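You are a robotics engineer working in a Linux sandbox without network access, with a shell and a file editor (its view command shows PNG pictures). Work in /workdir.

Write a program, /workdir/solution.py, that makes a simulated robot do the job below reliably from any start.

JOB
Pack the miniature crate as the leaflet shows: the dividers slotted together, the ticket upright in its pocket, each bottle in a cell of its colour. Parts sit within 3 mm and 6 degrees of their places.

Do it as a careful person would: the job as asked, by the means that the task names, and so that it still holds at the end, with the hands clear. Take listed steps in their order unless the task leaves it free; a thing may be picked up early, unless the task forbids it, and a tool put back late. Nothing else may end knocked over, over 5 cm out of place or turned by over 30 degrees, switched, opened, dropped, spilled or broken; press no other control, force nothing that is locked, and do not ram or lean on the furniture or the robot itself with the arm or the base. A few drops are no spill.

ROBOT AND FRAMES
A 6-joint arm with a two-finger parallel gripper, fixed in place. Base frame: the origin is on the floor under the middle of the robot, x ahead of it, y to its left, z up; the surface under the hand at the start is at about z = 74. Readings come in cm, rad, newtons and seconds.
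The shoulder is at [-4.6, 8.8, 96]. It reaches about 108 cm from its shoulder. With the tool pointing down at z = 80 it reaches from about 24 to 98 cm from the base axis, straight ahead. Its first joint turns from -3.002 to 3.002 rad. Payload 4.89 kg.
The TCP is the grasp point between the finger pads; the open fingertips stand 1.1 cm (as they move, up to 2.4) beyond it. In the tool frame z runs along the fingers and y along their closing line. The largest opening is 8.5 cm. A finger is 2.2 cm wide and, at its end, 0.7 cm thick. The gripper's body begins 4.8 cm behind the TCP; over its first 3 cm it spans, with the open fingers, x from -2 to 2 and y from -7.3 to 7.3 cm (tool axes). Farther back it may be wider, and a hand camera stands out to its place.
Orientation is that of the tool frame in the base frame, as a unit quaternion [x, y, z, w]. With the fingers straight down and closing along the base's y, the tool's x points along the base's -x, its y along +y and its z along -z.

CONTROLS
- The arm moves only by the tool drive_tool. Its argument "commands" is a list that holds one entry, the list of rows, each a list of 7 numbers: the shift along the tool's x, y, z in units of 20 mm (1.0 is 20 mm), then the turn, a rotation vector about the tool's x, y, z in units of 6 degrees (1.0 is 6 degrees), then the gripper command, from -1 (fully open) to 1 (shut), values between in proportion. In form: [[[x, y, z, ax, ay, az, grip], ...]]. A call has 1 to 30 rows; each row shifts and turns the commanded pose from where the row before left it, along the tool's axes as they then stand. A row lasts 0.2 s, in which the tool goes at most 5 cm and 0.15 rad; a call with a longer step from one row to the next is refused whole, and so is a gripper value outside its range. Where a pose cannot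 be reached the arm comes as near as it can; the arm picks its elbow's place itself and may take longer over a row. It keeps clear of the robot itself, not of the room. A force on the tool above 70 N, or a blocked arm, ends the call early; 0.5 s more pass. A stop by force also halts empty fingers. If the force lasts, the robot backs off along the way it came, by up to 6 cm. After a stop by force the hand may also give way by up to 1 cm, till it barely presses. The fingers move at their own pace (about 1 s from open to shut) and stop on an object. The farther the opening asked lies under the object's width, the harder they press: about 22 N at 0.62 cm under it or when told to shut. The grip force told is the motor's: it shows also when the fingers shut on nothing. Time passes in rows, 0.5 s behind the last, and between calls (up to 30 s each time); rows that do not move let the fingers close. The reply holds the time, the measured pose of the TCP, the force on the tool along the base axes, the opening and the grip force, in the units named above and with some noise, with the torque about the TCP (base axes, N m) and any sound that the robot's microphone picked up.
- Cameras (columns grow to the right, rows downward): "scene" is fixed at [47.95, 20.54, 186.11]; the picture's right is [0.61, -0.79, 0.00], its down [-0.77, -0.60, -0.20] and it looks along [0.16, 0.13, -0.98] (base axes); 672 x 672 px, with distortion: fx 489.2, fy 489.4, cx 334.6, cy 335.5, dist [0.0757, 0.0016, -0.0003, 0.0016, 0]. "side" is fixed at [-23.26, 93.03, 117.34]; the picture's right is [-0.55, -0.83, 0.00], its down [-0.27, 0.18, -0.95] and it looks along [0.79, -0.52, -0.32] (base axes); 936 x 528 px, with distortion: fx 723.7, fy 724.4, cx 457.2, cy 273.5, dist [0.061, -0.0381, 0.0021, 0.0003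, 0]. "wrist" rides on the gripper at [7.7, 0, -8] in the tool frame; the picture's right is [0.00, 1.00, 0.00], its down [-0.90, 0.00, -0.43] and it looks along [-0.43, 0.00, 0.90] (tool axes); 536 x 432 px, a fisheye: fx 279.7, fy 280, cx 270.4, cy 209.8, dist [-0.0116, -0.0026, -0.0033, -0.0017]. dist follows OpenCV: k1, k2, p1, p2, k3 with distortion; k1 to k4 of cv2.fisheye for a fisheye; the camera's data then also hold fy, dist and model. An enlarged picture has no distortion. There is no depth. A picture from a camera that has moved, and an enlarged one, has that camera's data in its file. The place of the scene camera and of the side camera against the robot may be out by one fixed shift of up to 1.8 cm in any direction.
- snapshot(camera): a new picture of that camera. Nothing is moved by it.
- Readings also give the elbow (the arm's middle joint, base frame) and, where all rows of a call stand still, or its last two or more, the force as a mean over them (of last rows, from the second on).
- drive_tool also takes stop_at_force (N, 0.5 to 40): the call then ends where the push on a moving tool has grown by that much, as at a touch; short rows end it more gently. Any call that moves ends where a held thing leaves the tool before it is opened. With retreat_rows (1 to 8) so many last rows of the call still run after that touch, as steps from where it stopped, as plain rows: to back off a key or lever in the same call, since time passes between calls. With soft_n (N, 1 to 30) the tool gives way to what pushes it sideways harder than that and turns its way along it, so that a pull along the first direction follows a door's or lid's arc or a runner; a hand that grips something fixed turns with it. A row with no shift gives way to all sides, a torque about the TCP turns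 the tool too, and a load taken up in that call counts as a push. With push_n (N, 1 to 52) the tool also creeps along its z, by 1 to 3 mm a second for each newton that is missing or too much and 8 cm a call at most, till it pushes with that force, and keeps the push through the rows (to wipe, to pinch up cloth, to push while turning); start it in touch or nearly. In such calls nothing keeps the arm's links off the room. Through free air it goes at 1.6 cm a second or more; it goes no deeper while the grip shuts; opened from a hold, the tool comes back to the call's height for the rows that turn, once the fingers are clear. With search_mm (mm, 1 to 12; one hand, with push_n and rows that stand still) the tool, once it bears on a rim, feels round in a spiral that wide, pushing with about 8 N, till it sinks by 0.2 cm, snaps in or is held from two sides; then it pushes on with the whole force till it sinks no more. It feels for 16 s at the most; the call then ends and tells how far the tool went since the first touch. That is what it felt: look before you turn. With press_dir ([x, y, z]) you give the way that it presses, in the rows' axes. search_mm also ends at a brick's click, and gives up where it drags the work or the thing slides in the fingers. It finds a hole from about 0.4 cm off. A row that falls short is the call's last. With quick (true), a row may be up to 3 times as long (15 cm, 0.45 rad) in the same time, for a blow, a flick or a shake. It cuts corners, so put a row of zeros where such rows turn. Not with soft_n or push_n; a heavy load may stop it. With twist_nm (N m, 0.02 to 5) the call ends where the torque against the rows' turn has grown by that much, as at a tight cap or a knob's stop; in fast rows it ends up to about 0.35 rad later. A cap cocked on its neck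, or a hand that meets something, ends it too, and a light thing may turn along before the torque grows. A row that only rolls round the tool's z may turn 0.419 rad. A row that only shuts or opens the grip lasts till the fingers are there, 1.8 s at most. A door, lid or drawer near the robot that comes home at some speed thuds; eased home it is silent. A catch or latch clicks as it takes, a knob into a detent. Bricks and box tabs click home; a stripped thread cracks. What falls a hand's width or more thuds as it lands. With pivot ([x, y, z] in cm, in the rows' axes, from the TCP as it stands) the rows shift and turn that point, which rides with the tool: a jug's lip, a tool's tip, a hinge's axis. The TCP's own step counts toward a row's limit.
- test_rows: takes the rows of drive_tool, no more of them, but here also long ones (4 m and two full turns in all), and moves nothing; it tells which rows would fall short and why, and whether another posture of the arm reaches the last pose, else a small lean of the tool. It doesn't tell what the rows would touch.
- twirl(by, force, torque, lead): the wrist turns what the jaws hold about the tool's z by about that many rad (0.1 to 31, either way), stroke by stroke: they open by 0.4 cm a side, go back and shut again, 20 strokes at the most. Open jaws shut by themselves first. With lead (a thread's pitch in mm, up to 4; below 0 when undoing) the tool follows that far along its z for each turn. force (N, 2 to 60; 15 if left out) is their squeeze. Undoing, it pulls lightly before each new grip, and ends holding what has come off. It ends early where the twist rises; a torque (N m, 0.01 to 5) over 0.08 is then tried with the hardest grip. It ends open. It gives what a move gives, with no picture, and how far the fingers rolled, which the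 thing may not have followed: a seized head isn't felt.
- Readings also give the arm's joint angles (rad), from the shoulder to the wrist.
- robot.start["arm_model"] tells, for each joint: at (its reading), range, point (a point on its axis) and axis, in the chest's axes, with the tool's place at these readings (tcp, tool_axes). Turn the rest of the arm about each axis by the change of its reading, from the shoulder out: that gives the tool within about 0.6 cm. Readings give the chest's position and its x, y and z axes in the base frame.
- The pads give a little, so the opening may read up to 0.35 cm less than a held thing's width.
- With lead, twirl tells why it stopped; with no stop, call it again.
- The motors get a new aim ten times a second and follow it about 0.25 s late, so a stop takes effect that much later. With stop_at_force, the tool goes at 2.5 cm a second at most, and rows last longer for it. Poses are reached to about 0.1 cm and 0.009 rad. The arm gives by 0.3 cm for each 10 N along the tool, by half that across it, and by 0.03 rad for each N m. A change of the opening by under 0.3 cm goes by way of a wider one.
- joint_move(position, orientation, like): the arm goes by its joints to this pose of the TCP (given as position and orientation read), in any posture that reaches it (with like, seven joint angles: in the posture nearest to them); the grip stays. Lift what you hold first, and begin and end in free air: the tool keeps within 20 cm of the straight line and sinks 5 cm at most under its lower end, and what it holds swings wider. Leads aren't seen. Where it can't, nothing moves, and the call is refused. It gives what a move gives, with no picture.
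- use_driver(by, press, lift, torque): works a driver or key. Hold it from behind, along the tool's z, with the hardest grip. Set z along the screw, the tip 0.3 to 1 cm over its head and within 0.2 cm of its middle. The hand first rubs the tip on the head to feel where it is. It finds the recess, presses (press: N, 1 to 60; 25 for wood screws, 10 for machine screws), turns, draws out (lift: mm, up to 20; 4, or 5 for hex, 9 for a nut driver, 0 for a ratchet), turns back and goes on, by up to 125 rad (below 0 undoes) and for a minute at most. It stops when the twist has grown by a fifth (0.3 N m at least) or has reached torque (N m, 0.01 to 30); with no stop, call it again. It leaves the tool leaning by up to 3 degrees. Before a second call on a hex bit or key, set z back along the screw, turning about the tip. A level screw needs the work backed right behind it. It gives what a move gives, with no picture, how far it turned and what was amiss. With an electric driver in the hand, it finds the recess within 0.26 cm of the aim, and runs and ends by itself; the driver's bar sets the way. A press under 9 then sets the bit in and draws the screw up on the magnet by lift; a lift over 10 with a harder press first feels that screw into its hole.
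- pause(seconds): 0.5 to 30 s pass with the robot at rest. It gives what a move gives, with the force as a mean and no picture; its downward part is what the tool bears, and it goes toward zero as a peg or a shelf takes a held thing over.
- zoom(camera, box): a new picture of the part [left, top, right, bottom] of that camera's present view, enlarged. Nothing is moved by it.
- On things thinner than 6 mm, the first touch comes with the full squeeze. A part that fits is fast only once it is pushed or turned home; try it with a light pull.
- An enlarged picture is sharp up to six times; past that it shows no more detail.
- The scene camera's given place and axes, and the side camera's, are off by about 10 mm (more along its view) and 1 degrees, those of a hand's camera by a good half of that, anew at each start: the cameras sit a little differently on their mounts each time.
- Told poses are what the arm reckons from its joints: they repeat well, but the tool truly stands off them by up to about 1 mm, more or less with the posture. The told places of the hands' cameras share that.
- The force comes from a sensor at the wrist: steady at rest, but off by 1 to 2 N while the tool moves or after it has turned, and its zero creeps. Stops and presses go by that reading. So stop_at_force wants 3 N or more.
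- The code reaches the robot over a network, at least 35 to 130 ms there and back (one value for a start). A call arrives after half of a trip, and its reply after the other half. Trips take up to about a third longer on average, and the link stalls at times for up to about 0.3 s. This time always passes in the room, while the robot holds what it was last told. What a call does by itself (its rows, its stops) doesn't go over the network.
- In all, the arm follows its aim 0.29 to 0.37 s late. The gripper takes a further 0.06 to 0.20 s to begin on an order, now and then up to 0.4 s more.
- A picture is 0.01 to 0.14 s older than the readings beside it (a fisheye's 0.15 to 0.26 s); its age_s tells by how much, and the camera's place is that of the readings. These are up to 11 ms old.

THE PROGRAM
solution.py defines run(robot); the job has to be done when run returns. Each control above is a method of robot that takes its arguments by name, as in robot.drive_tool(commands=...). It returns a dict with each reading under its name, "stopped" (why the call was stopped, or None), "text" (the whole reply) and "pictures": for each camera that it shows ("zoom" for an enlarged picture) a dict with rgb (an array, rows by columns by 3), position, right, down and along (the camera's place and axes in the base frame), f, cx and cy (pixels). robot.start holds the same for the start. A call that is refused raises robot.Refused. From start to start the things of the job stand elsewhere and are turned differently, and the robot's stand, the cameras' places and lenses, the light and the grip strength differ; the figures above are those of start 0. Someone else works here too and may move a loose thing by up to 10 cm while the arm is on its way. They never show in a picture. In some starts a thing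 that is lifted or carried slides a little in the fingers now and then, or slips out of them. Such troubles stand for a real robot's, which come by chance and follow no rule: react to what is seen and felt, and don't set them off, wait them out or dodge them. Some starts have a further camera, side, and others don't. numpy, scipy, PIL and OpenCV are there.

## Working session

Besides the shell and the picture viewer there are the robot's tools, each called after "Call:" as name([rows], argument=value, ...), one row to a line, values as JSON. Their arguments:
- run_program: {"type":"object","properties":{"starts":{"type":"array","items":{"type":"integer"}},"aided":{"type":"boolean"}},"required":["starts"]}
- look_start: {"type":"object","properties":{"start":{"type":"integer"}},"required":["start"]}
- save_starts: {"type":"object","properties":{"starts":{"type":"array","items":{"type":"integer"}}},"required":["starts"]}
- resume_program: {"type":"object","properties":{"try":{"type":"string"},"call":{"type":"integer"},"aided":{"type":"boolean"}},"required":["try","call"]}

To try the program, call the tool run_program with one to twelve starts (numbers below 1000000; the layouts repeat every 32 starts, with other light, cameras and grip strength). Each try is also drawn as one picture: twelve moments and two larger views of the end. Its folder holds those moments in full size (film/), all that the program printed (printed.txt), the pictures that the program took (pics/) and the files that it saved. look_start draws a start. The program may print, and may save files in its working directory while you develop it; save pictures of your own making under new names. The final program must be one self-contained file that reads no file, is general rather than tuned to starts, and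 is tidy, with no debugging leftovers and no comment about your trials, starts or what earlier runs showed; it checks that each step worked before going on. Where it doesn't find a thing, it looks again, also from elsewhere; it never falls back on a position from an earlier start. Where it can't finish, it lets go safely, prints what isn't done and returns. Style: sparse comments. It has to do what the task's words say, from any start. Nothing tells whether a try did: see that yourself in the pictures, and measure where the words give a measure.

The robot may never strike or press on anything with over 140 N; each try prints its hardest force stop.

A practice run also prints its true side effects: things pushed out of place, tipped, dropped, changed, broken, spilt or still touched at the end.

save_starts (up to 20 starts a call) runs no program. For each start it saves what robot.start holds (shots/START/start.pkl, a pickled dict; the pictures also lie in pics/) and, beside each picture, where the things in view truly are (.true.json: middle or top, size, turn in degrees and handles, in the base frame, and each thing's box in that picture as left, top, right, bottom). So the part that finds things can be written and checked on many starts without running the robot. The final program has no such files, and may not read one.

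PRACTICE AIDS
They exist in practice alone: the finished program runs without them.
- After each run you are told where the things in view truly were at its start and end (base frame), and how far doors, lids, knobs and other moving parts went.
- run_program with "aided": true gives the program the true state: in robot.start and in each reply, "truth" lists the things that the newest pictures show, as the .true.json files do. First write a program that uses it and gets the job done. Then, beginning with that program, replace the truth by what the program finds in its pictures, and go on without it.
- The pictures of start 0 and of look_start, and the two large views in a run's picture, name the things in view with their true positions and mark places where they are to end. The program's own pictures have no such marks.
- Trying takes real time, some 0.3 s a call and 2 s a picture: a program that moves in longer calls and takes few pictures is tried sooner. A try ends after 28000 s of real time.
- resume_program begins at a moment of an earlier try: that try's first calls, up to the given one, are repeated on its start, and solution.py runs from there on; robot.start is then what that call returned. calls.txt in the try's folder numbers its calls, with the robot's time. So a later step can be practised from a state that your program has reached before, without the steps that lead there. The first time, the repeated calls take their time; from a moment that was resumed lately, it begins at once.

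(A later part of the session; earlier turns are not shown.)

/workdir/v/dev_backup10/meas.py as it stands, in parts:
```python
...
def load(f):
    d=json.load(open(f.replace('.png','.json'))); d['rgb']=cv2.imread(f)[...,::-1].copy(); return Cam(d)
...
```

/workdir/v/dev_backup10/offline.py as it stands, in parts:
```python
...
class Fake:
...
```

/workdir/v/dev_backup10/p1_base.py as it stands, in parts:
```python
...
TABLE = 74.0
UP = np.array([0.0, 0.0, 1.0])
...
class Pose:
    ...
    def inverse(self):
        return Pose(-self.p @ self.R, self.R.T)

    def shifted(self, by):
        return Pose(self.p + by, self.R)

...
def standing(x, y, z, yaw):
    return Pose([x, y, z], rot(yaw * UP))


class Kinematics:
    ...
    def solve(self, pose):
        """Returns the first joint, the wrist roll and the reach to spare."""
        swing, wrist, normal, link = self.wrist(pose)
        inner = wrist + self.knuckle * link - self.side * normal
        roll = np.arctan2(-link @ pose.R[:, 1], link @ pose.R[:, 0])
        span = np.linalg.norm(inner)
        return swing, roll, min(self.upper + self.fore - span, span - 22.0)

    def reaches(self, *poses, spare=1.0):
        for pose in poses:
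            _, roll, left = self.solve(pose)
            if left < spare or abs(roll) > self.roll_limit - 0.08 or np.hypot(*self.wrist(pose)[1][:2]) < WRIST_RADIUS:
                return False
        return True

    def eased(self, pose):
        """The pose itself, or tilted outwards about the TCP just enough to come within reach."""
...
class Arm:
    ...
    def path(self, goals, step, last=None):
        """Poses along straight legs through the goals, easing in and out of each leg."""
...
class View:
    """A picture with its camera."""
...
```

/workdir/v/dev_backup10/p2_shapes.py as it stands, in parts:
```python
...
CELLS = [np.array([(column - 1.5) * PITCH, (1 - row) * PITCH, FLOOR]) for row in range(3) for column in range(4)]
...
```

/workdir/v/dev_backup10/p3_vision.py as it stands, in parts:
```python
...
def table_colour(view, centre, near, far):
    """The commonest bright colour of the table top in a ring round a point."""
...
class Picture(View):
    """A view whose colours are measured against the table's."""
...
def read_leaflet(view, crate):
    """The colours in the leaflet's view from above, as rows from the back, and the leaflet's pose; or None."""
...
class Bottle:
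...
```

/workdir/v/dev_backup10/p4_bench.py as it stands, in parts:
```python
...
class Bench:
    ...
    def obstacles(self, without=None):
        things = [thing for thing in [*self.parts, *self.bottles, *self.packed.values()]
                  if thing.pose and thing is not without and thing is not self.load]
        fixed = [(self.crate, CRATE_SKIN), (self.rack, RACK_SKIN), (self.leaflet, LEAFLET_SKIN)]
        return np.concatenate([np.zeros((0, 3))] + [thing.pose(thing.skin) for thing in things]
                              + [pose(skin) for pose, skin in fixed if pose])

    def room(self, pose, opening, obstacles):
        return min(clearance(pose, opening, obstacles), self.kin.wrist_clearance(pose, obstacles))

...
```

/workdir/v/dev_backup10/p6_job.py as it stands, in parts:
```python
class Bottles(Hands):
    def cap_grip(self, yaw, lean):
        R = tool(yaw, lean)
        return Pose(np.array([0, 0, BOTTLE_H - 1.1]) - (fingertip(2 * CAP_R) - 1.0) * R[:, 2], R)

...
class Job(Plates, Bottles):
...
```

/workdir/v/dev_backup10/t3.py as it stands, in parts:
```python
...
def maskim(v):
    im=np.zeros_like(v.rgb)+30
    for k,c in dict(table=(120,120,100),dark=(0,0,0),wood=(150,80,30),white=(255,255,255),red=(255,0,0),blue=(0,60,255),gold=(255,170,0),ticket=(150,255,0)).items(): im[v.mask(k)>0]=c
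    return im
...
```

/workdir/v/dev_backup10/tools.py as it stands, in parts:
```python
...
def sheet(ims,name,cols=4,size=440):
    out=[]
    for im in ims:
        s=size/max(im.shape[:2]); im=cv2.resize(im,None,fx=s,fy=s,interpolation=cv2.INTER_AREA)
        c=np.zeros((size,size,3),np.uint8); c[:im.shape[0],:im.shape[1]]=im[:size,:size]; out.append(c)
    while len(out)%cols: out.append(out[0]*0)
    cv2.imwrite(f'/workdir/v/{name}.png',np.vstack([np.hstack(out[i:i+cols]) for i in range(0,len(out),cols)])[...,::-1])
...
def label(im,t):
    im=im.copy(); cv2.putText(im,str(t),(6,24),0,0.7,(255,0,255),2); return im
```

```bash
cd /workdir; sed -n 1560,1870p solution.py; cat runs/049_start26/printed.txt | tail -30
```

```text
        pose = self.aloft(seat * self.held.inverse())
        eye = pose(HAND_CAMERA)
        ends = (pose * self.held)(box((-plate.length / 2, plate.length / 2), (0,), (-plate.height,)))
        end = min(ends, key=lambda p: flat_distance(p, eye))
        backdrop = eye + (end - eye) * (TABLE + 3.4 - eye[2]) / (end[2] - eye[2])
        wanted = np.clip(self.crate.inverse()(eye + seat.p - backdrop)[:2], 3 - CRATE_HALF, CRATE_HALF - 3)
        self.travel(pose.shifted((self.crate([*wanted, 0]) - eye) * [1, 1, 0]))
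        expected = self.arm.pose * self.held
        view = self.look(points=np.r_[self.crate(CRATE * [1.1, 1.15, 1]), expected(plate.corners * [1.1, 1, 0.5])])
        wood = [part.pose(part.plate.corners) for part in self.parts if part.place == "crate" and plate is not TICKET]
        fit = Fit([view], plate.upper(plate.height), expected, (slack, 0.05, 0.2, 0.01, 0.003, 0.01),
                  (4 * slack, 0.3, 0.15, 0.1), in_sight(wood))
        if fit.support > 0.5:
            self.held = self.held.nudged(fit.shift * [1, 1, 0, 1, 0, 1])
        self.refit_crate(view, [fit.pose(plate.corners)])
        return abs(fit.shift[0]) < 0.45

    def feel(self, seat, zero):
        """The force on the held plate in the seat's axes, and its moment about the middle of the lower edge."""
        force, torque = np.split(self.arm.wrench - zero, 2)
        middle = (self.arm.pose * self.held)([0, 0, -self.load.plate.height])
        return force @ seat.R, (torque + np.cross(self.arm.pose.p - middle, force)) @ seat.R[:, 1]

    def feel_way_in(self, seat, top, mouth, inside):
        """Lowers the plate in small steps, giving way wherever it catches. top, mouth and inside are heights over the
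        seat: where it is free, where it can first catch, and where it is guided. Returns the corrected seat or None."""
        arm, plate, height = self.arm, self.load.plate, mouth + 0.5
        self.bring(seat.shifted(top * UP), step=1.5, rest=2)
        if self.bring(seat.shifted(height * UP), step=0.14, touch=3):
            height = self.gap(seat) + 0.5
        self.bring(seat.shifted(height * UP), rest=3, free=False)
        zero, offset, catches, guesses = arm.wrench, np.zeros(3), 0, 0
        while height > inside:
            height -= 0.14
            self.bring(seat * Pose(offset + height * UP), rest=2, free=False)
            force, moment = self.feel(seat, zero)
            if force[2] < 2.4:
                if np.linalg.norm(force) < 0.8:
                    arm.trust_reading()
                    zero = 0.7 * zero + 0.3 * arm.wrench
                offset[:2] += 0.025 * np.sign(force[:2]) * np.maximum(abs(force[:2]) - 0.8, 0)
                continue
            catches += 1
            if catches > 10 or abs(offset).max() > 0.7:
                return None
            height = self.gap(seat) + 0.28
            self.bring(seat * Pose(offset + height * UP), rest=1, free=False)
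            cue = np.array([force[0] + moment / (plate.length / 2) * (plate is not TICKET), force[1]]) / force[2]
            if (abs(cue) > (0.5, 0.4)).any():
                offset[:2] += 0.09 * np.sign(cue) * (abs(cue) > (0.5, 0.4))
            else:
                guesses += 1
                side = np.sign(moment + 1e-3) if guesses == 1 else -side
                offset[int(plate is not TICKET)] = side * 0.13 * ((guesses + 1) // 2)
            self.bring(seat * Pose(offset + height * UP), rest=1)
        return seat * Pose(offset)

    def insert_plate(self, seat):
        """Tells whether the held plate went home."""
        plate = self.load.plate
        if plate is TICKET:
            outward, below_rim = -self.crate.R[:, 1], RIM - POCKET_FLOOR - 0.3
            past_rim = seat.shifted(0.3 * outward + below_rim * UP)
            self.bring(past_rim.shifted(3.5 * UP), step=1.5, rest=1)
            if self.bring(past_rim, step=0.25, touch=4):
                return False
            seat = self.feel_way_in(seat.shifted(0.04 * outward), below_rim, POCKET_TOP - POCKET_FLOOR, 1.3)
        else:
            mouth = (RIM if plate is LONG else GRID_TOP - 0.2) - FLOOR
            seat = self.feel_way_in(seat, mouth + 3.0, mouth, RIM - FLOOR - 0.9)
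        for force in (6, 14) if seat else ():
            self.bring(seat.shifted(-0.15 * UP), step=0.3, touch=force)
            if self.gap(seat) < 0.8:
                break
        return bool(seat) and self.gap(seat) < (1.2 if plate is TICKET else 2.5)

    def seated(self, part, view):
        seat, plate = self.crate * part.seat, part.plate
        cover = [bottle.pose(BOTTLE_HULL) for bottle in self.packed.values()]
        top_edge = lambda view, pose, points, tint: (pose.inverse()(points)[:, 2] > -0.1) & ~hidden(view, points, cover)
        fit = Fit([view], plate.upper(0.5), seat, (0.1, 0.15, 0.3, 0, 0.04, 0.01), (0.4, 0.2, 0.1), top_edge)
        edge = fit.pose(box(span(0.3, plate.length - 0.3) - plate.length / 2, (0,), (0,)))
        shows = (sample(view.tint(plate.tint), view.project(edge)) > LEAST_STEP[plate.tint]).mean()
        return shows > 0.7 and fit.support > 0.3 and abs(fit.shift[2]) < 0.35 and abs(fit.shift[4]) < 0.05

    def fit_plate(self, part):
        slack = 0.15 if part.place == "rack" else 0.3
        seat = self.pick_plate(part)
        for _ in range(4):
            if self.check_held_plate(self.crate * seat, slack):
                break
        if not self.insert_plate(self.crate * seat):
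            part.refusals += 1
            raise Mishap(f"the {part.name} does not enter")
        self.let_go(1.2)
        if not any(self.seated(part, self.look_into_crate(turn)) for turn in (0, 1, 2)):
            raise Mishap(f"the {part.name} is not seated")
        part.pose, part.place = self.crate * part.seat, "crate"


class Bottles(Hands):
    def cap_grip(self, yaw, lean):
        R = tool(yaw, lean)
        return Pose(np.array([0, 0, BOTTLE_H - 1.1]) - (fingertip(2 * CAP_R) - 1.0) * R[:, 2], R)

    def best_grip(self, foot, leans, opening, obstacles):
        """The cap grip on a bottle standing here that is in reach, has room and needs the least lean and turn."""
        roll, options = self.kin.solve(self.arm.aim)[1], []
        for lean, yaw in itertools.product(leans, self.crate.yaw + np.arange(24) * np.pi / 12):
            grip = self.cap_grip(yaw, lean)
            pose = Pose(foot) * grip
            if self.kin.reaches(pose, pose.shifted(3 * UP)):
                options.append((abs(lean) + 0.15 * (lean > 0) + 0.04 * abs(self.kin.solve(pose)[1] - roll), lean, grip))
        best = (np.inf, None, None)
        for cost, lean, grip in sorted(options, key=lambda option: option[0]):
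            if cost < best[0]:
                pose = Pose(foot) * grip
                room = min(self.room(self.kin.eased(pose.shifted(rise * UP)), opening, obstacles) for rise in (0, 5))
                if room > 0.05:
                    best = min(best, (cost + 0.5 * max(0, 1 - room) ** 2, lean, grip), key=lambda option: option[0])
        return best[1:]

    def choose_bottle(self, colour):
        """The nearest loose bottle of that colour, once any that was dropped or is missing has been looked for."""
        wanted = lambda: [bottle for bottle in self.bottles if bottle.colour == colour]
        if self.dropped or not wanted():
            self.clear_crate(self.dropped or Bottle(colour, None))
            if self.survey():
                self.dropped = None
        if not wanted():
            raise Trouble(f"no {colour} bottle was found")
        return min(wanted(), key=lambda bottle: flat_distance(bottle.middle, self.crate.p) + 30 * bottle.failures)

    def grip_for(self, bottle, opening=3.6):
        leans = np.radians([0, -8, 8, -16, 16, -24, 24, -32, -40, -46, -52])
        lean, grip = self.best_grip(bottle.pose.p, leans, opening, self.obstacles(bottle))
        if not grip:
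            raise Mishap(f"no grip on the {bottle.name} is within reach")
        return lean, grip

    def sight_bottle(self, bottle):
        """Goes above a bottle and finds its exact pose."""
        for _ in range(3):
            expected, upright = bottle.middle, bottle.upright
            if upright:
                self.arm.opening = 6.0
                self.travel(self.aloft(Pose(bottle.pose.p) * self.grip_for(bottle)[1]).shifted(2.5 * UP))
            else:
                self.view_from(expected + 23 * UP, bearing(expected - self.kin.foot) + np.arange(4) * np.pi / 2, -0.2)
            view = self.look(points=at_height(expected, TABLE) + lathe([(0, 9), (10, 7)]))
            if bottle not in self.notice_bottles(view):
                if bottle in self.bottles:
                    self.bottles.remove(bottle)
                self.notice_bottles(self.look())
                raise Mishap(f"the {bottle.name} is not where it was")
            if flat_distance(bottle.middle, expected) < 2 and bottle.upright == upright:
                break
        sigma = (1, 1, 0, 0, 0, 0) if bottle.upright else (0, 1, 1, 0.2, 0, 0)
        fit = Fit([view], bottle.pieces, bottle.pose, sigma, (0.6, 0.3, 0.15), bottle_edges)
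        bottle.pose = fit.pose

    def lying_grips(self, bottle):
        """Grips across a lying bottle, the handiest first: their slant, the opening, the width and the hand's pose."""
        yaw, slants = bearing(bottle.pose.R[:, 2]), np.radians([45, 52, 38, 30, 15, 0, -15, -30, -45])
        spots = ((4.6, BOTTLE_R), (3.2, BOTTLE_R), (1.8, BOTTLE_R), (8.9, CAP_R))
        rolls, raised = (0, 0.25, -0.25, 0.45, -0.45), rot(np.arcsin(bottle.pose.R[2, 2]) * heading(yaw - np.pi / 2))
        for roll, slant, play, (along, radius), flip in itertools.product(rolls, slants, (1.7, 0.7), spots, (0, 1)):
            R = raised @ rot(roll * heading(yaw)) @ tool(yaw + flip * np.pi, slant if flip else -slant)
            corner = 1.1 * abs(np.sin(slant)) + (radius + play / 2 + 0.75) * abs(np.sin(roll))
            depth = min(0.7 * radius, (BOTTLE_R - 0.3 - corner) / np.cos(slant))
            if depth > 0.15:
                grasp = Pose(bottle.pose([0, 0, along]) - (fingertip(2 * radius) - depth) * R[:, 2], R)
                yield slant, 2 * radius + play, 2 * radius, grasp

    def stand_up(self, bottle):
        """Grips a fallen bottle aslant and stands it on a free spot, or else lays it where that can be done."""
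        obstacles = self.obstacles(bottle)
        for slant, opening, width, grasp in self.lying_grips(bottle):
            if self.passable([grasp], opening, obstacles, 0.05):
                self.take(bottle, bottle.pose.inverse() * grasp, opening, width)
                yaws = self.crate.yaw + np.arange(12) * np.pi / 6
                upright = [standing(0, 0, 0, yaw) for yaw in yaws if slant > 0.5]
                return self.set_down(upright, [lying(BOTTLE_R * UP, yaw) for yaw in yaws])
        raise Mishap(f"the fallen {bottle.name} cannot be gripped")

    def clear_crate(self, bottle):
        """Looks for a dropped bottle on and in the crate and, if it is there, takes it to the table."""
        views, ticket = [self.look_into_crate(turn, 1.3) for turn in (0, 1, 2)], self.parts[-1]
        empty = [Pose(self.crate(foot)) for cell, foot in enumerate(CELLS) if cell not in self.packed]
        inside = [pose for pose in empty if sum(cap_shows(view, pose) for view in views) >= 2]
        known = [other.pose(CAP) for other in self.bottles if other is not bottle] + [ticket.pose(TICKET.corners)]
        on_top = find_stray(views, bottle, self.crate, known + self.packed_caps() + [self.leaflet(LEAFLET_SKIN)])
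        if on_top:
            bottle.pose = on_top
            self.stand_up(bottle)
        elif inside:
            bottle.pose = inside[0]
            self.take(bottle, self.grip_for(bottle, 2.7)[1], 2.7, 2 * CAP_R)
            self.set_down([standing(0, 0, 0, yaw) for yaw in np.arange(12) * np.pi / 6])

    def lower_into_cell(self, seat):
        """Tells whether the held bottle went in."""
        self.travel(seat * self.held.inverse())
        if self.bring(seat.shifted((GRID_TOP + 1.6) * UP), step=0.5, touch=8):
            return False
        for offset in ((0, 0), (0.3, 0), (-0.3, 0), (0, 0.3), (0, -0.3)):
            aim = seat.shifted(self.crate.R[:, :2] @ offset)
            self.bring(aim.shifted((GRID_TOP + 1.6) * UP), step=1.5, rest=2)
            if not self.bring(aim.shifted(4.6 * UP), step=0.25, touch=5):
                self.bring(aim.shifted(-0.15 * UP), step=0.45, touch=6)
            if self.gap(seat) < 2.0:
                return True
        return False

    def upright_bottle(self, colour):
        """A bottle of that colour, seen standing just now."""
        if self.load:
            self.put_back()
        bottle = self.choose_bottle(colour)
        bottle.failures += 1
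        for _ in range(4):
            self.sight_bottle(bottle)
            if bottle.upright:
                return bottle
            self.stand_up(bottle)
        raise Mishap(f"the {bottle.name} does not stay standing")

    def fill_cell(self, cell, colour):
        arm, bottle = self.arm, self.upright_bottle(colour)
        lean, grip = self.grip_for(bottle)
        foot = self.crate(CELLS[cell])
        _, placing = self.best_grip(foot, [lean], 2.7, self.obstacles(bottle))
        if not placing:
            raise Mishap("the hand has no room at the cell")
        self.take(bottle, grip, 3.6, 2 * CAP_R)
        if not self.lower_into_cell(standing(*foot, bearing(placing.R[:, 1]) - bearing(grip.R[:, 1]))):
            raise Mishap(f"the {bottle.name} does not enter its cell")
        self.dropped = bottle
        self.let_go(2.7)
        bottle.pose = Pose(foot)
        arm.opening = 6.0
        arm.move(self.kin.eased(arm.aim.shifted(3 * UP)), rest=2)
        if not (cap_shows(self.look(points=self.crate(CRATE * [1.1, 1.2, 1.8])), bottle.pose)
                or any(cap_shows(self.look_into_crate(turn), bottle.pose) for turn in (0, 1))):
            raise Mishap(f"the {bottle.name} is not in its cell")
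        self.dropped = None
        self.bottles.remove(bottle)
        self.packed[cell] = bottle


class Job(Plates, Bottles):
    def insist(self, step, *things):
        """Makes attempts at a step until one ends without a mishap."""
        for attempt in range(10):
            try:
                if attempt:
                    self.arm.move(self.aloft(self.arm.aim), step=1.5)
                return step(*things)
            except Mishap as mishap:
                print(f"Trying again: {mishap}.")
                if isinstance(mishap, Slipped):
                    self.note_drop()
        raise Trouble("too many attempts went wrong")

    def audit(self):
        """Looks the crate over and strikes off what is not in its place any more."""
        views, ticket = [self.look_into_crate(turn) for turn in (0, 1, 2)], self.parts[-1]
        self.packed = {cell: bottle for cell, bottle in self.packed.items()
                       if any(cap_shows(view, bottle.pose) for view in views)}
        if not any(self.seated(ticket, view) for view in views):
            ticket.place = "loose"

    def undone(self):
        names = [f"the {part.name}" for part in self.parts if part.place != "crate"]
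        empty = [cell for cell in range(len(CELLS)) if cell not in self.packed]
        return names + [f"the bottle in row {cell // 4 + 1}, place {cell % 4 + 1}" for cell in empty]

    def pack(self):
        self.insist(self.locate_crate)
        plan = self.insist(self.read_plan)
        self.insist(self.locate_rack)
        self.insist(self.survey)
        for _ in range(2):
            for part in self.parts:
                if part.place != "crate":
                    self.insist(self.fit_plate, part)
            for cell, colour in enumerate(plan):
                if cell not in self.packed:
                    self.insist(self.fill_cell, cell, colour)
            self.insist(self.audit)
            if not self.undone():
                return

    def withdraw(self):
        """Puts down whatever is still held and takes the hand up and away."""
        if self.load:
            self.put_back()
        self.arm.move(self.aloft(self.arm.aim), step=1.5)
        self.arm.opening = FULL_OPEN
        self.travel(self.home)


def run(robot):
    job = Job(robot)
    for step in (job.pack, lambda: job.insist(job.withdraw)):
        try:
            step()
        except Exception as problem:
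            print(f"Stopped: {problem}.")
    print(f"Not in place: {', '.join(job.undone())}." if job.undone() else "The crate is packed.")
Trying again: no grip on the red bottle is within reach.
Trying again: no grip on the red bottle is within reach.
Trying again: no grip on the red bottle is within reach.
Trying again: no grip on the red bottle is within reach.
Trying again: no grip on the red bottle is within reach.
Trying again: no grip on the red bottle is within reach.
Trying again: no grip on the red bottle is within reach.
Trying again: no grip on the red bottle is within reach.
Trying again: no grip on the red bottle is within reach.
Trying again: no grip on the red bottle is within reach.
Stopped: too many attempts went wrong.
Not in place: the bottle in row 3, place 2, the bottle in row 3, place 3, the bottle in row 3, place 4.
```

View /workdir/runs/049_start26/film.png

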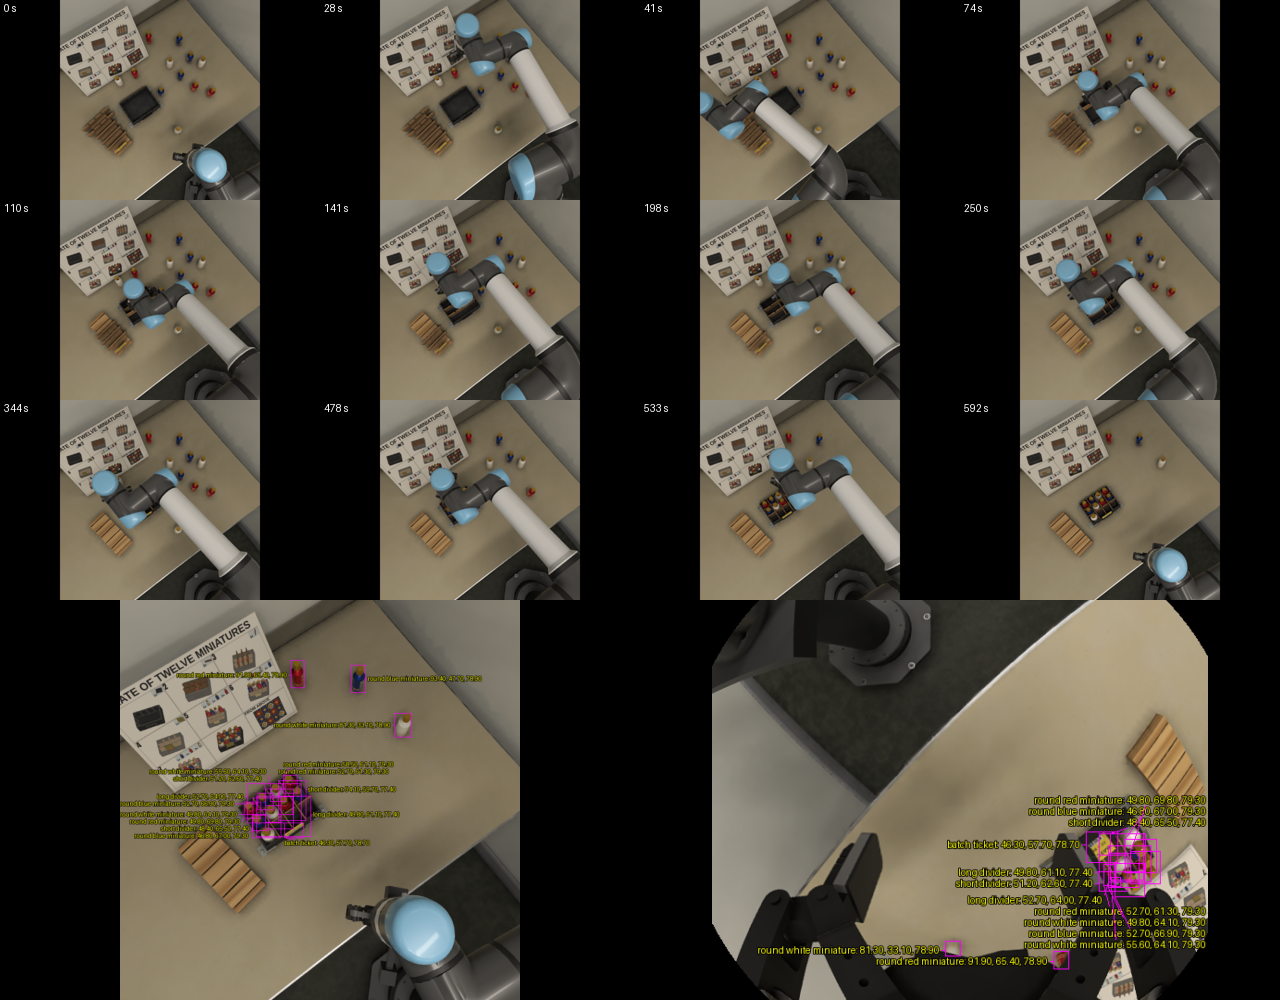

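```bash
cd /workdir/dev; cat offline.py; cat t_reach.py; cat build.py; ls ../shots | tr '\n' ' '; ls ../shots/0 ../shots/0/pics; cat ../runs/049_start26/calls.txt | tail -12
```

```text
from tools import *
for f in ('p4_bench','p5_job','p6_job'): exec(open(f'/workdir/dev/{f}.py').read())
QUIET=[True]
def dbg(*a):
    LAST.append(a)
    if not QUIET[0]: print(*a)
LAST=[]
class Fake:
    def __init__(s,start): s.start=start
RUNS={0:13,1:13,2:13,4:13,7:13,8:13,9:13,10:13,3:12,5:12,6:12}
def job_at(s,k):
    job=Job(Fake(pickle.load(open(f'/workdir/shots/{s}/start.pkl','rb'))))
    m=[m for n,m in metas((RUNS[s],s)) if m['tag'].endswith('hover')][0]
    job.crate=job.front=Pose(*m['crate']); job.leaflet=Pose(*m['leaflet'])
    job.bottles=[Bottle(c,Pose(*p)) for c,p in m['bottles']]
    job.set_rack(Pose(*m['rack']))
    for part in job.parts[:k]: part.pose,part.place=job.crate*part.seat,'crate'
    job.parts[k].place='loose'
    return job
def fallen(job,part,case):
    y=part.slot.p[1]; pl=part.plate; h=pl.height
    def at(footy,footz,sign,slope):
        R=rot([0,0,0 if sign<0 else np.pi])@rot([np.pi/2-slope,0,0])
        return job.rack*Pose([0,footy,footz],R)*Pose([0,0,h])
    if case=='flat+':
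        if y+h/2<11.3: return at(y,2.2+pl.thickness/2,1,0)
        return at(11.3,2.35,1,-np.arcsin(2.2/h))
    if case=='lean':
        if pl is TICKET: return at(-11.3,2.3,-1,-np.arcsin(2.2/h))
        return at(y,2.1,-1,np.radians(47))
    if case=='table':
        return at(15 if pl is LONG else -15,pl.thickness/2,1 if pl is LONG else -1,0)
def job_from(run,s,n):
    job=Job(Fake(pickle.load(open(f'/workdir/shots/{s%32}/start.pkl','rb')))); m=meta((run,s),n)
    P=lambda p: None if p is None else Pose(*p)
    job.crate,job.rack,job.leaflet=P(m['crate']),P(m['rack']),P(m['leaflet']); job.front=job.crate
    for part,(place,pose) in zip(job.parts,m['parts']): part.place,part.pose=place,P(pose)
    job.bottles=[Bottle(c,P(p)) for c,p in m['bottles']]
    job.packed={k:Bottle(c,Pose(job.crate(CELLS[k]))) for k,c in m['packed'].items()}
    return job
from offline import *
job=job_from(40,128,67)
print('foot',job.kin.foot, job.kin.upper+job.kin.fore, job.kin.hand, job.kin.knuckle, job.kin.side)
obst=np.zeros((0,3))+[[0,0,-50]]
for R in (92,96,100,103,106,109,112,115,118):
    row=[]
    for phi in np.radians(np.arange(0,360,30)):
        mid=at_height(job.kin.foot+R*heading(0.3),TABLE+BOTTLE_R)
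        b=Bottle('red',lying(mid+heading(0.3+phi)*3.8,0.3+phi))
        s=next((np.degrees(sl).round() for sl,op,w,g in job.lying_grips(b) if job.passable([g],op,obst,0.05)),None)
        row.append('  - ' if s is None else '%4d'%s)
    lean=next((l for l in range(0,90,3) if job.kin.reaches(Pose(at_height(job.kin.foot+R*heading(0.3),TABLE+2)-fingertip(0)*tool(0.3,np.radians(l))[:,2],tool(0.3,np.radians(l))),spare=0.5)),None)
    print(R,' '.join(row),'tip lean',lean)
import sys,re
src=''.join(open(f'/workdir/dev/{f}.py').read() for f in ('p1_base','p2_shapes','p3_vision','p4_bench','p5_job','p6_job'))
if 'final' in sys.argv:
    src=re.sub(r'(?ms)^ *#D\n.*?^ *#E\n','',src)
    src=re.sub(r'(?m)^ *(dbg\(|self\.tag = |self\.log_truth\().*\n','',src)
    src=re.sub(r'\n{4,}','\n\n\n',src)
    src=re.sub(r'\n\n\n(    +\S)',r'\n\n\1',src)
open('/workdir/solution.py','w').write(src)
compile(src,'solution.py','exec')
print(len(src.splitlines()),'lines')
0 1 10 11 12 13 14 15 2 3 4 5 6 7 8 9 ../shots/0:
pics
start.pkl

../shots/0/pics:
000_scene.json
000_scene.png
000_scene.true.json
000_side.json
000_side.png
000_side.true.json
000_wrist.json
000_wrist.png
000_wrist.true.json
344 576.0 s zoom
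345 576.9 s drive_tool
346 577.8 s drive_tool
347 578.7 s drive_tool
348 579.6 s drive_tool
349 580.5 s drive_tool
350 581.3 s drive_tool
351 582.2 s drive_tool
352 583.1 s drive_tool
353 584.0 s drive_tool
354 584.8 s drive_tool
355 591.5 s drive_tool
```

Call:
save_starts(starts=[16,17,18,19,20,21,22,23,24,25,26,27,28,29,30,31])

```text
shots/16: start.pkl, pics/000_scene.true.json, pics/000_wrist.true.json, pics/000_side.true.json
shots/17: start.pkl, pics/000_scene.true.json, pics/000_wrist.true.json, pics/000_side.true.json
shots/18: start.pkl, pics/000_scene.true.json, pics/000_wrist.true.json, pics/000_side.true.json
shots/19: start.pkl, pics/000_scene.true.json, pics/000_wrist.true.json, pics/000_side.true.json
shots/20: start.pkl, pics/000_scene.true.json, pics/000_wrist.true.json, pics/000_side.true.json
shots/21: start.pkl, pics/000_scene.true.json, pics/000_wrist.true.json, pics/000_side.true.json
shots/22: start.pkl, pics/000_scene.true.json, pics/000_wrist.true.json, pics/000_side.true.json
shots/23: start.pkl, pics/000_scene.true.json, pics/000_wrist.true.json, pics/000_side.true.json
shots/24: start.pkl, pics/000_scene.true.json, pics/000_wrist.true.json, pics/000_side.true.json
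shots/25: start.pkl, pics/000_scene.true.json, pics/000_wrist.true.json, pics/000_side.true.json
shots/26: start.pkl, pics/000_scene.true.json, pics/000_wrist.true.json, pics/000_side.true.json
shots/27: start.pkl, pics/000_scene.true.json, pics/000_wrist.true.json, pics/000_side.true.json
shots/28: start.pkl, pics/000_scene.true.json, pics/000_wrist.true.json, pics/000_side.true.json
shots/29: start.pkl, pics/000_scene.true.json, pics/000_wrist.true.json, pics/000_side.true.json
shots/30: start.pkl, pics/000_scene.true.json, pics/000_wrist.true.json, pics/000_side.true.json
shots/31: start.pkl, pics/000_scene.true.json, pics/000_wrist.true.json, pics/000_side.true.json
```

```bash
cd /workdir/dev; cat tools.py; ls ../runs/049_start26/pics | head -30; python3 -c "
import json;print(json.dumps(json.load(open('../shots/0/pics/000_scene.true.json')))[:1500])"
```

```text
import pickle,glob,json,os,time,sys
for f in ('p1_base','p2_shapes','p3_vision'): exec(open(f'/workdir/dev/{f}.py').read())
_idx={}
def dbg(*a): print(*a)
def rundir(n):
    if isinstance(n,tuple): return f'/workdir/runs/{n[0]:03d}_start{n[1]}'
    return glob.glob(f'/workdir/runs/{int(n):03d}_*')[0]
def meta(run,n):
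    d=rundir(run); f=glob.glob(f'{d}/**/meta_{n:03d}.pkl',recursive=True)[0]
    return pickle.load(open(f,'rb'))
def metas(run):
    return [(int(f[-7:-4]),pickle.load(open(f,'rb'))) for f in sorted(glob.glob(f'{rundir(run)}/**/meta_*.pkl',recursive=True))]
def pic(run,n,error=None):
    d=rundir(run); m=meta(run,n)
    if d not in _idx:
        c=f'/workdir/v/idx_{os.path.basename(d)}.pkl'
        if not os.path.exists(c):
            pickle.dump({int(cv2.imread(f).astype(np.int64).sum()):f for f in glob.glob(d+'/pics/*.png')},open(c,'wb'))
        _idx[d]=pickle.load(open(c,'rb'))
    p=dict(m['pic']); p['rgb']=cv2.imread(_idx[d][m['sum']])[...,::-1].copy()
    v=Picture(p,m['table'],m['error'] if error is None else error); v.meta=m; v.tool=Pose(*m['tool']); v.crate=Pose(*m['crate']) if m['crate'] else None
    v.hand=[v.tool(p) for p in hand_pieces(m['width'])[:8]] if m['name']=='wrist' else []
    return v
def maskim(v):
    im=np.zeros_like(v.rgb)+60
    for k,c in dict(table=(120,120,100),dark=(0,0,0),wood=(150,80,30),white=(255,255,255),red=(255,0,0),blue=(0,60,255),gold=(255,170,0),ticket=(150,255,0)).items(): im[v.mask(k)>0]=c
    return im
def sheet(ims,name,cols=4,size=440):
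    out=[]
    for im in ims:
        s=size/max(im.shape[:2]); im=cv2.resize(im,None,fx=s,fy=s,interpolation=cv2.INTER_AREA)
        c=np.zeros((size,size,3),np.uint8); c[:im.shape[0],:im.shape[1]]=im[:size,:size]; out.append(c)
    while len(out)%cols: out.append(out[0]*0)
    cv2.imwrite(f'/workdir/v/{name}.png',np.vstack([np.hstack(out[i:i+cols]) for i in range(0,len(out),cols)])[...,::-1])
def draw(v,pts,im=None,col=(0,255,255),r=1):
    im=v.rgb.copy() if im is None else im
    for u in v.project(pts): cv2.circle(im,(int(round(u[0]*8)),int(round(u[1]*8))),r*8,col,-1,cv2.LINE_AA,3)
    return im
def label(im,t):
    im=im.copy(); cv2.putText(im,str(t),(6,24),0,0.7,(255,0,255),2); return im
000_scene.json
000_scene.png
000_side.json
000_side.png
000_wrist.json
000_wrist.png
001_scene.json
001_scene.png
003_wrist.json
003_wrist.png
006_zoom.json
006_zoom.png
008_zoom.json
008_zoom.png
010_zoom.json
010_zoom.png
013_zoom.json
013_zoom.png
016_zoom.json
016_zoom.png
018_wrist.json
018_wrist.png
019_zoom.json
019_zoom.png
020_scene.json
020_scene.png
021_zoom.json
021_zoom.png
023_wrist.json
023_wrist.png
{"time_s": 0.0, "things": [{"name": "long divider", "centre": [41.2, 72.3, 77.6], "size": [16.8, 0.3, 6.0], "yaw": -21.0, "tilt": 0, "foot_top_z": [74.6, 80.6], "box": [98, 289, 176, 335]}, {"name": "long divider", "centre": [42.6, 76.1, 77.6], "size": [16.8, 0.3, 6.0], "yaw": -21.0, "tilt": 0, "foot_top_z": [74.6, 80.6], "box": [89, 274, 167, 321]}, {"name": "short divider", "centre": [37.0, 61.1, 77.6], "size": [12.7, 0.3, 6.0], "yaw": -21.0, "tilt": 0, "foot_top_z": [74.6, 80.6], "box": [133, 339, 193, 374]}, {"name": "short divider", "centre": [38.4, 64.8, 77.6], "size": [12.7, 0.3, 6.0], "yaw": -21.0, "tilt": 0, "foot_top_z": [74.6, 80.6], "box": [124, 324, 184, 359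]}, {"name": "short divider", "centre": [39.8, 68.6, 77.6], "size": [12.7, 0.3, 6.0], "yaw": -21.0, "tilt": 0, "foot_top_z": [74.6, 80.6], "box": [116, 309, 176, 345]}, {"name": "batch ticket", "centre": [35.7, 57.4, 77.9], "size": [5.6, 0.2, 6.6], "yaw": -21.0, "tilt": 2, "foot_top_z": [74.6, 81.2], "box": [156, 362, 188, 380]}, {"name": "round red miniature", "centre": [89.4, 32.8, 78.9], "size": [3.5, 3.5, 9.8], "yaw": 159.0, "tilt": 0, "foot_top_z": [74.0, 83.8], "box": [395, 238, 414, 264]}, {"name": "round blue miniature", "centre": [73.4, 51.8, 78.9], "size": [3.5, 3.5, 9.8], "yaw": -11.0, "tilt": 0, "foot_top_z": [74.0, 83.8], "box": [289, 243, 306, 269]}, {"name": "round white miniature", "centre": [78.9, 29.4, 78.9], "size": [3.5, 3.5, 9.8], "yaw": -180.0, "tilt": 0, "foot_top_z": [74.0, 83.8], "box"
```

```bash
cd /workdir/dev; cat > t_far.py <<'E'
from offline import *
class Replay:
    class Refused(Exception): pass
def load(d,f):
    p=json.load(open(f'{d}/pics/{f}.json')); p['rgb']=cv2.imread(f'{d}/pics/{f}.png')[...,::-1].copy(); return p
d='/workdir/runs/049_start26'
start=pickle.load(open('/workdir/shots/26/start.pkl','rb'))
job=Job(Fake(start))
print(open(f'{d}/pics/019_zoom.json').read()[:600])
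E
python3 t_far.py
python3 - <<'E'
import json,pickle,numpy as np
for s in range(32):
    th={}
    for c in ('scene','wrist','side'):
        try: T=json.load(open(f'/workdir/shots/{s}/pics/000_{c}.true.json'))['things']
        except: continue
        for t in T: th[(t['name'],tuple(t['centre']))]=t
    st=pickle.load(open(f'/workdir/shots/{s}/start.pkl','rb'))
    foot=np.array(st['chest position'])+st['arm_model']['point'][0]
    b=sorted([(round(float(np.hypot(*(np.array(k[1])-foot)[:2])),1),k[1][:2]) for k in th if 'miniature' in k[0] and 'round' in k[0]],reverse=True)
    print(s,foot.round(1),len(b),b[:2],{k[0]:(k[1],t['yaw']) for k,t in th.items() if 'divider' not in k[0] and 'round' not in k[0] and 'ticket' not in k[0]})
E
```

```text
{"position": [58.54, 64.3, 104.31], "right": [-0.711, 0.7031, 0.0096], "down": [0.5548, 0.5527, 0.622], "along": [0.432, 0.4475, -0.7831], "f": 268.2, "cx": 248.3, "cy": 180.2, "age_s": 0.232}
0 [ 6. -0. 96.] 10 [(103.8, (100.3, 43.3)), (90.6, (84.3, 45.5))] {}
1 [ 6.  0. 96.] 10 [(90.8, (78.5, 54.6)), (83.9, (76.5, 45.5))] {}
2 [ 6.  0. 96.] 10 [(88.1, (63.4, 66.9)), (86.5, (48.8, 75.2))] {}
3 [ 6.  0. 96.] 10 [(96.8, (94.0, 40.2)), (91.8, (82.8, 50.2))] {}
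4 [ 6. -0. 96.] 10 [(89.5, (68.7, 63.9)), (87.1, (76.5, 51.2))] {}
5 [ 6.  0. 96.] 10 [(96.8, (87.7, 51.9)), (87.5, (61.8, 67.4))] {}
6 [ 6. -0. 96.] 10 [(90.2, (83.7, 45.9)), (85.5, (71.6, 54.9))] {}
7 [ 6.  0. 96.] 10 [(92.9, (88.9, 42.0)), (79.0, (73.9, 40.4))] {}
8 [ 6.  0. 96.] 10 [(85.5, (74.8, 50.8)), (79.0, (43.2, 69.7))] {}
9 [ 6. -0. 96.] 10 [(85.0, (63.5, 62.6)), (83.0, (84.6, 26.5))] {}
10 [ 6. -0. 96.] 10 [(88.1, (71.0, 59.5)), (87.9, (84.4, 39.8))] {}
11 [ 6.  0. 96.] 10 [(102.7, (94.3, 52.5)), (86.1, (51.1, 73.3))] {}
12 [ 6.  0. 96.] 10 [(92.5, (83.0, 51.2)), (91.9, (87.1, 43.2))] {}
13 [ 6.  0. 96.] 10 [(89.8, (92.0, 25.7)), (84.3, (63.8, 61.4))] {}
14 [ 6.  0. 96.] 10 [(96.0, (81.8, 58.9)), (87.7, (73.4, 56.1))] {}
15 [ 6.  0. 96.] 10 [(92.6, (89.0, 41.1)), (88.8, (75.9, 54.7))] {}
16 [ 6.  0. 96.] 10 [(87.2, (85.6, 35.6)), (82.7, (69.3, 53.3))] {}
17 [ 6.  0. 96.] 10 [(87.2, (70.3, 58.9)), (87.2, (40.2, 80.2))] {}
18 [ 6.  0. 96.] 10 [(90.0, (86.7, 39.9)), (86.9, (79.1, 47.0))] {}
19 [ 6.  0. 96.] 10 [(105.3, (96.6, 53.7)), (93.0, (66.0, 71.0))] {}
20 [ 6.  0. 96.] 10 [(79.5, (54.2, 63.2)), (76.3, (30.8, 72.2))] {}
21 [ 6. -0. 96.] 10 [(94.7, (84.6, 52.9)), (94.0, (87.9, 46.1))] {}
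22 [ 6. -0. 96.] 10 [(98.8, (88.6, 54.2)), (88.6, (79.7, 49.2))] {}
23 [ 6.  0. 96.] 10 [(94.7, (85.1, 52.1)), (82.6, (63.1, 59.7))] {}
24 [ 6.  0. 96.] 10 [(96.2, (86.0, 53.4)), (82.7, (80.3, 36.4))] {}
25 [ 6. -0. 96.] 10 [(86.4, (72.6, 55.1)), (78.0, (59.1, 57.2))] {}
26 [ 6.  0. 96.] 10 [(108.0, (91.9, 65.4)), (99.6, (93.4, 47.7))] {}
27 [ 6.  0. 96.] 10 [(98.1, (99.3, 30.4)), (89.9, (81.3, 49.1))] {}
28 [ 6.  0. 96.] 10 [(88.0, (89.5, -27.8)), (72.6, (78.1, -8.2))] {}
29 [ 6.  0. 96.] 10 [(91.6, (83.5, 48.9)), (89.7, (69.1, 63.8))] {}
30 [ 6.  0. 96.] 10 [(102.9, (90.4, 58.9)), (94.1, (82.1, 55.3))] {}
31 [ 6. -0. 96.] 10 [(90.9, (90.9, 32.4)), (88.3, (62.2, 68.1))] {}
```

```bash
cd /workdir/dev; cat > t_far.py <<'E'
from offline import *
def load(d,f):
    p=json.load(open(f'{d}/pics/{f}.json')); p['rgb']=cv2.imread(f'{d}/pics/{f}.png')[...,::-1].copy(); return p
def job26():
    d='/workdir/runs/049_start26'
    start=pickle.load(open('/workdir/shots/26/start.pkl','rb'))
    job=Job(Fake(start))
    job.crate=job.front=standing(51.25,62.55,TABLE,-np.pi/4)
    table=table_colour(View(load(d,'003_wrist')),job.crate.p,13,30)
    v=Picture(load(d,'019_zoom'),table,np.zeros(6))
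    plan,job.leaflet=read_leaflet(v,job.crate)
    for part in job.parts: part.pose,part.place=job.crate*part.seat,'crate'
    job.packed={k:Bottle(plan[k],Pose(job.crate(CELLS[k]))) for k in range(9)}
    job.bottles=[Bottle('red',Pose([91.9,65.4,TABLE])),Bottle('blue',Pose([93.4,47.7,TABLE])),Bottle('white',Pose([81.3,33.1,TABLE]))]
    return job
if __name__=='__main__':
    job=job26(); b=job.bottles[0]
    print(job.leaflet.p,np.degrees(job.leaflet.yaw),job.leaflet.inverse()(b.pose.p))
    print(job.kin.upper+job.kin.fore, job.kin.hand, job.kin.knuckle, job.kin.side)
    ob=job.obstacles(b)
    for lean in range(-90,91,6):
        row=[]
        for yaw in job.crate.yaw+np.arange(24)*np.pi/12:
            pose=Pose(b.pose.p)*job.cap_grip(yaw,np.radians(lean))
            if job.kin.solve(pose)[2]>0:
                row.append('%d:sp%.1f/%.1f r%d rm%.1f'%(np.degrees(yaw),job.kin.solve(pose)[2],job.kin.solve(pose.shifted(3*UP))[2],job.kin.reaches(pose,pose.shifted(3*UP)),min(job.room(job.kin.eased(pose.shifted(r*UP)),3.6,ob) for r in (0,5))))
        print(lean,'  '.join(row))
E
python3 t_far.py
```

```text
Traceback (most recent call last):
  File "/workdir/dev/t_far.py", line 17, in <module>
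    job=job26(); b=job.bottles[0]
  File "/workdir/dev/t_far.py", line 11, in job26
    plan,job.leaflet=read_leaflet(v,job.crate)
    ^^^^^^^^^^^^^^^^
TypeError: cannot unpack non-iterable NoneType object
```

```bash
cd /workdir/dev; cat > t_far2.py <<'E'
from t_far import *
d='/workdir/runs/049_start26'
print(open(d+'/calls.txt').read()[:700])
ims=[label(load(d,f)['rgb'],f) for f in ('018_wrist','019_zoom','020_scene','021_zoom')]
sheet(ims,'t',4,400)
E
python3 t_far2.py
```

```text
1 0.1 s snapshot
2 4.4 s drive_tool
3 4.4 s snapshot
4 5.8 s drive_tool
5 5.9 s zoom
6 8.0 s drive_tool
7 8.1 s zoom
8 10.3 s drive_tool
9 10.4 s zoom
10 14.3 s drive_tool
11 14.3 s zoom
12 20.6 s drive_tool
13 20.7 s zoom
14 24.8 s drive_tool
15 24.8 s snapshot
16 24.9 s zoom
17 25.0 s snapshot
18 25.2 s zoom
19 27.3 s drive_tool
20 27.4 s snapshot
21 27.5 s zoom
22 27.6 s snapshot
23 27.7 s zoom
24 27.9 s zoom
25 30.4 s drive_tool
26 30.5 s snapshot
27 30.6 s zoom
28 30.7 s snapshot
29 30.9 s zoom
30 33.0 s drive_tool
31 33.1 s snapshot
32 33.2 s zoom
33 33.3 s snapshot
34 33.4 s zoom
35 33.5 s snapshot
36 36.3 s drive_tool
37 36.4 s zoom
38 36.6 s zoom
39 40.8 s drive_tool
40 40.8 s zoom
```

View /workdir/v/t.png

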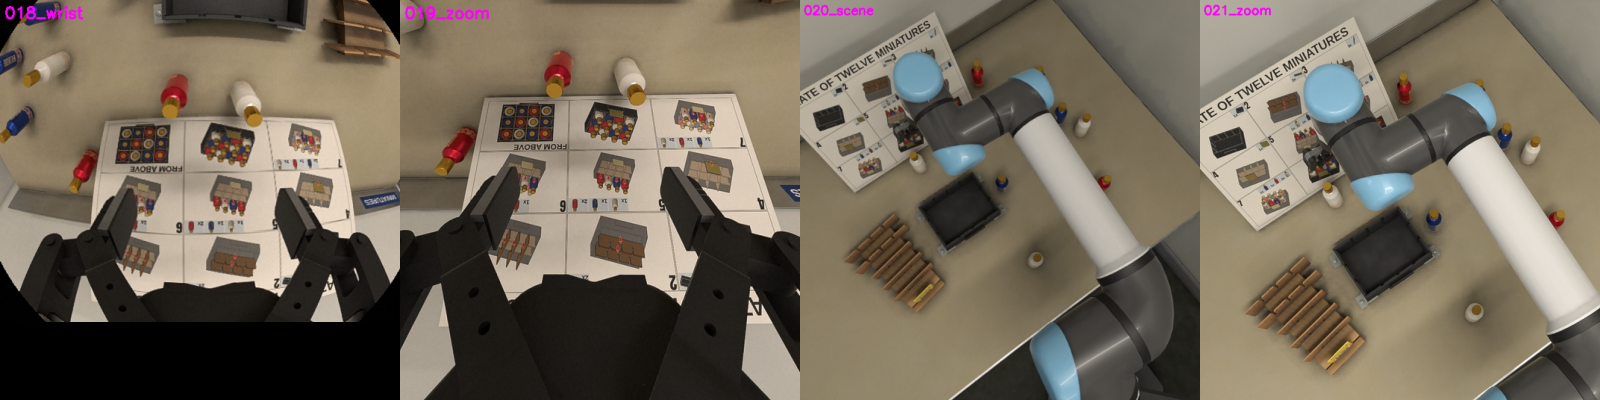

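```bash
cd /workdir/dev; ls ../runs/049_start26/pics | grep png | sed -n 10,32p | tr '\n' ' '; cat > t_far2.py <<'E'
from t_far import *
d='/workdir/runs/049_start26'
crate=standing(51.25,62.55,TABLE,-np.pi/4)
table=table_colour(View(load(d,'003_wrist')),crate.p,13,30); ts=table_colour(View(load(d,'001_scene')),crate.p,13,30)
fs=sorted(os.path.basename(f)[:-4] for f in glob.glob(d+'/pics/*.png'))[10:28]
ims=[]
for f in fs:
    p=load(d,f); v=Picture(p,ts if p['position'][2]>150 else table,np.zeros(6))
    r=read_leaflet(v,crate)
    print(f,p['f'],r and (r[0],r[1].p,np.degrees(r[1].yaw)))
    if 'zoom' in f: ims+=[label(v.rgb,f),maskim(v)]
sheet(ims,'t',4,400)
E
python3 t_far2.py
```

```text
016_zoom.png 018_wrist.png 019_zoom.png 020_scene.png 021_zoom.png 023_wrist.png 024_zoom.png 025_scene.png 026_zoom.png 027_zoom.png 029_wrist.png 030_zoom.png 031_scene.png 032_zoom.png 034_wrist.png 035_zoom.png 036_scene.png 037_zoom.png 038_scene.png 040_zoom.png 041_zoom.png 044_zoom.png 052_zoom.png 018_wrist 279.7 None
019_zoom 268.2 None
020_scene 651.0 None
021_zoom 787.5 None
023_wrist 279.7 None
024_zoom 216.5 None
025_scene 651.0 None
026_zoom 1355.2 None
027_zoom 2340.5 None
029_wrist 279.7 None
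030_zoom 264.2 None
031_scene 651.0 None
032_zoom 1065.1 None
034_wrist 279.7 None
035_zoom 379.2 None
036_scene 651.0 None
037_zoom 1428.6 (['red', 'blue', 'white', 'red', 'blue', 'white', 'red', 'blue', 'white', 'red', 'blue', 'white'], array([77.89948511, 69.92677084, 78.16553206]), np.float64(-43.981313633498736))
038_scene 651.0 None
```

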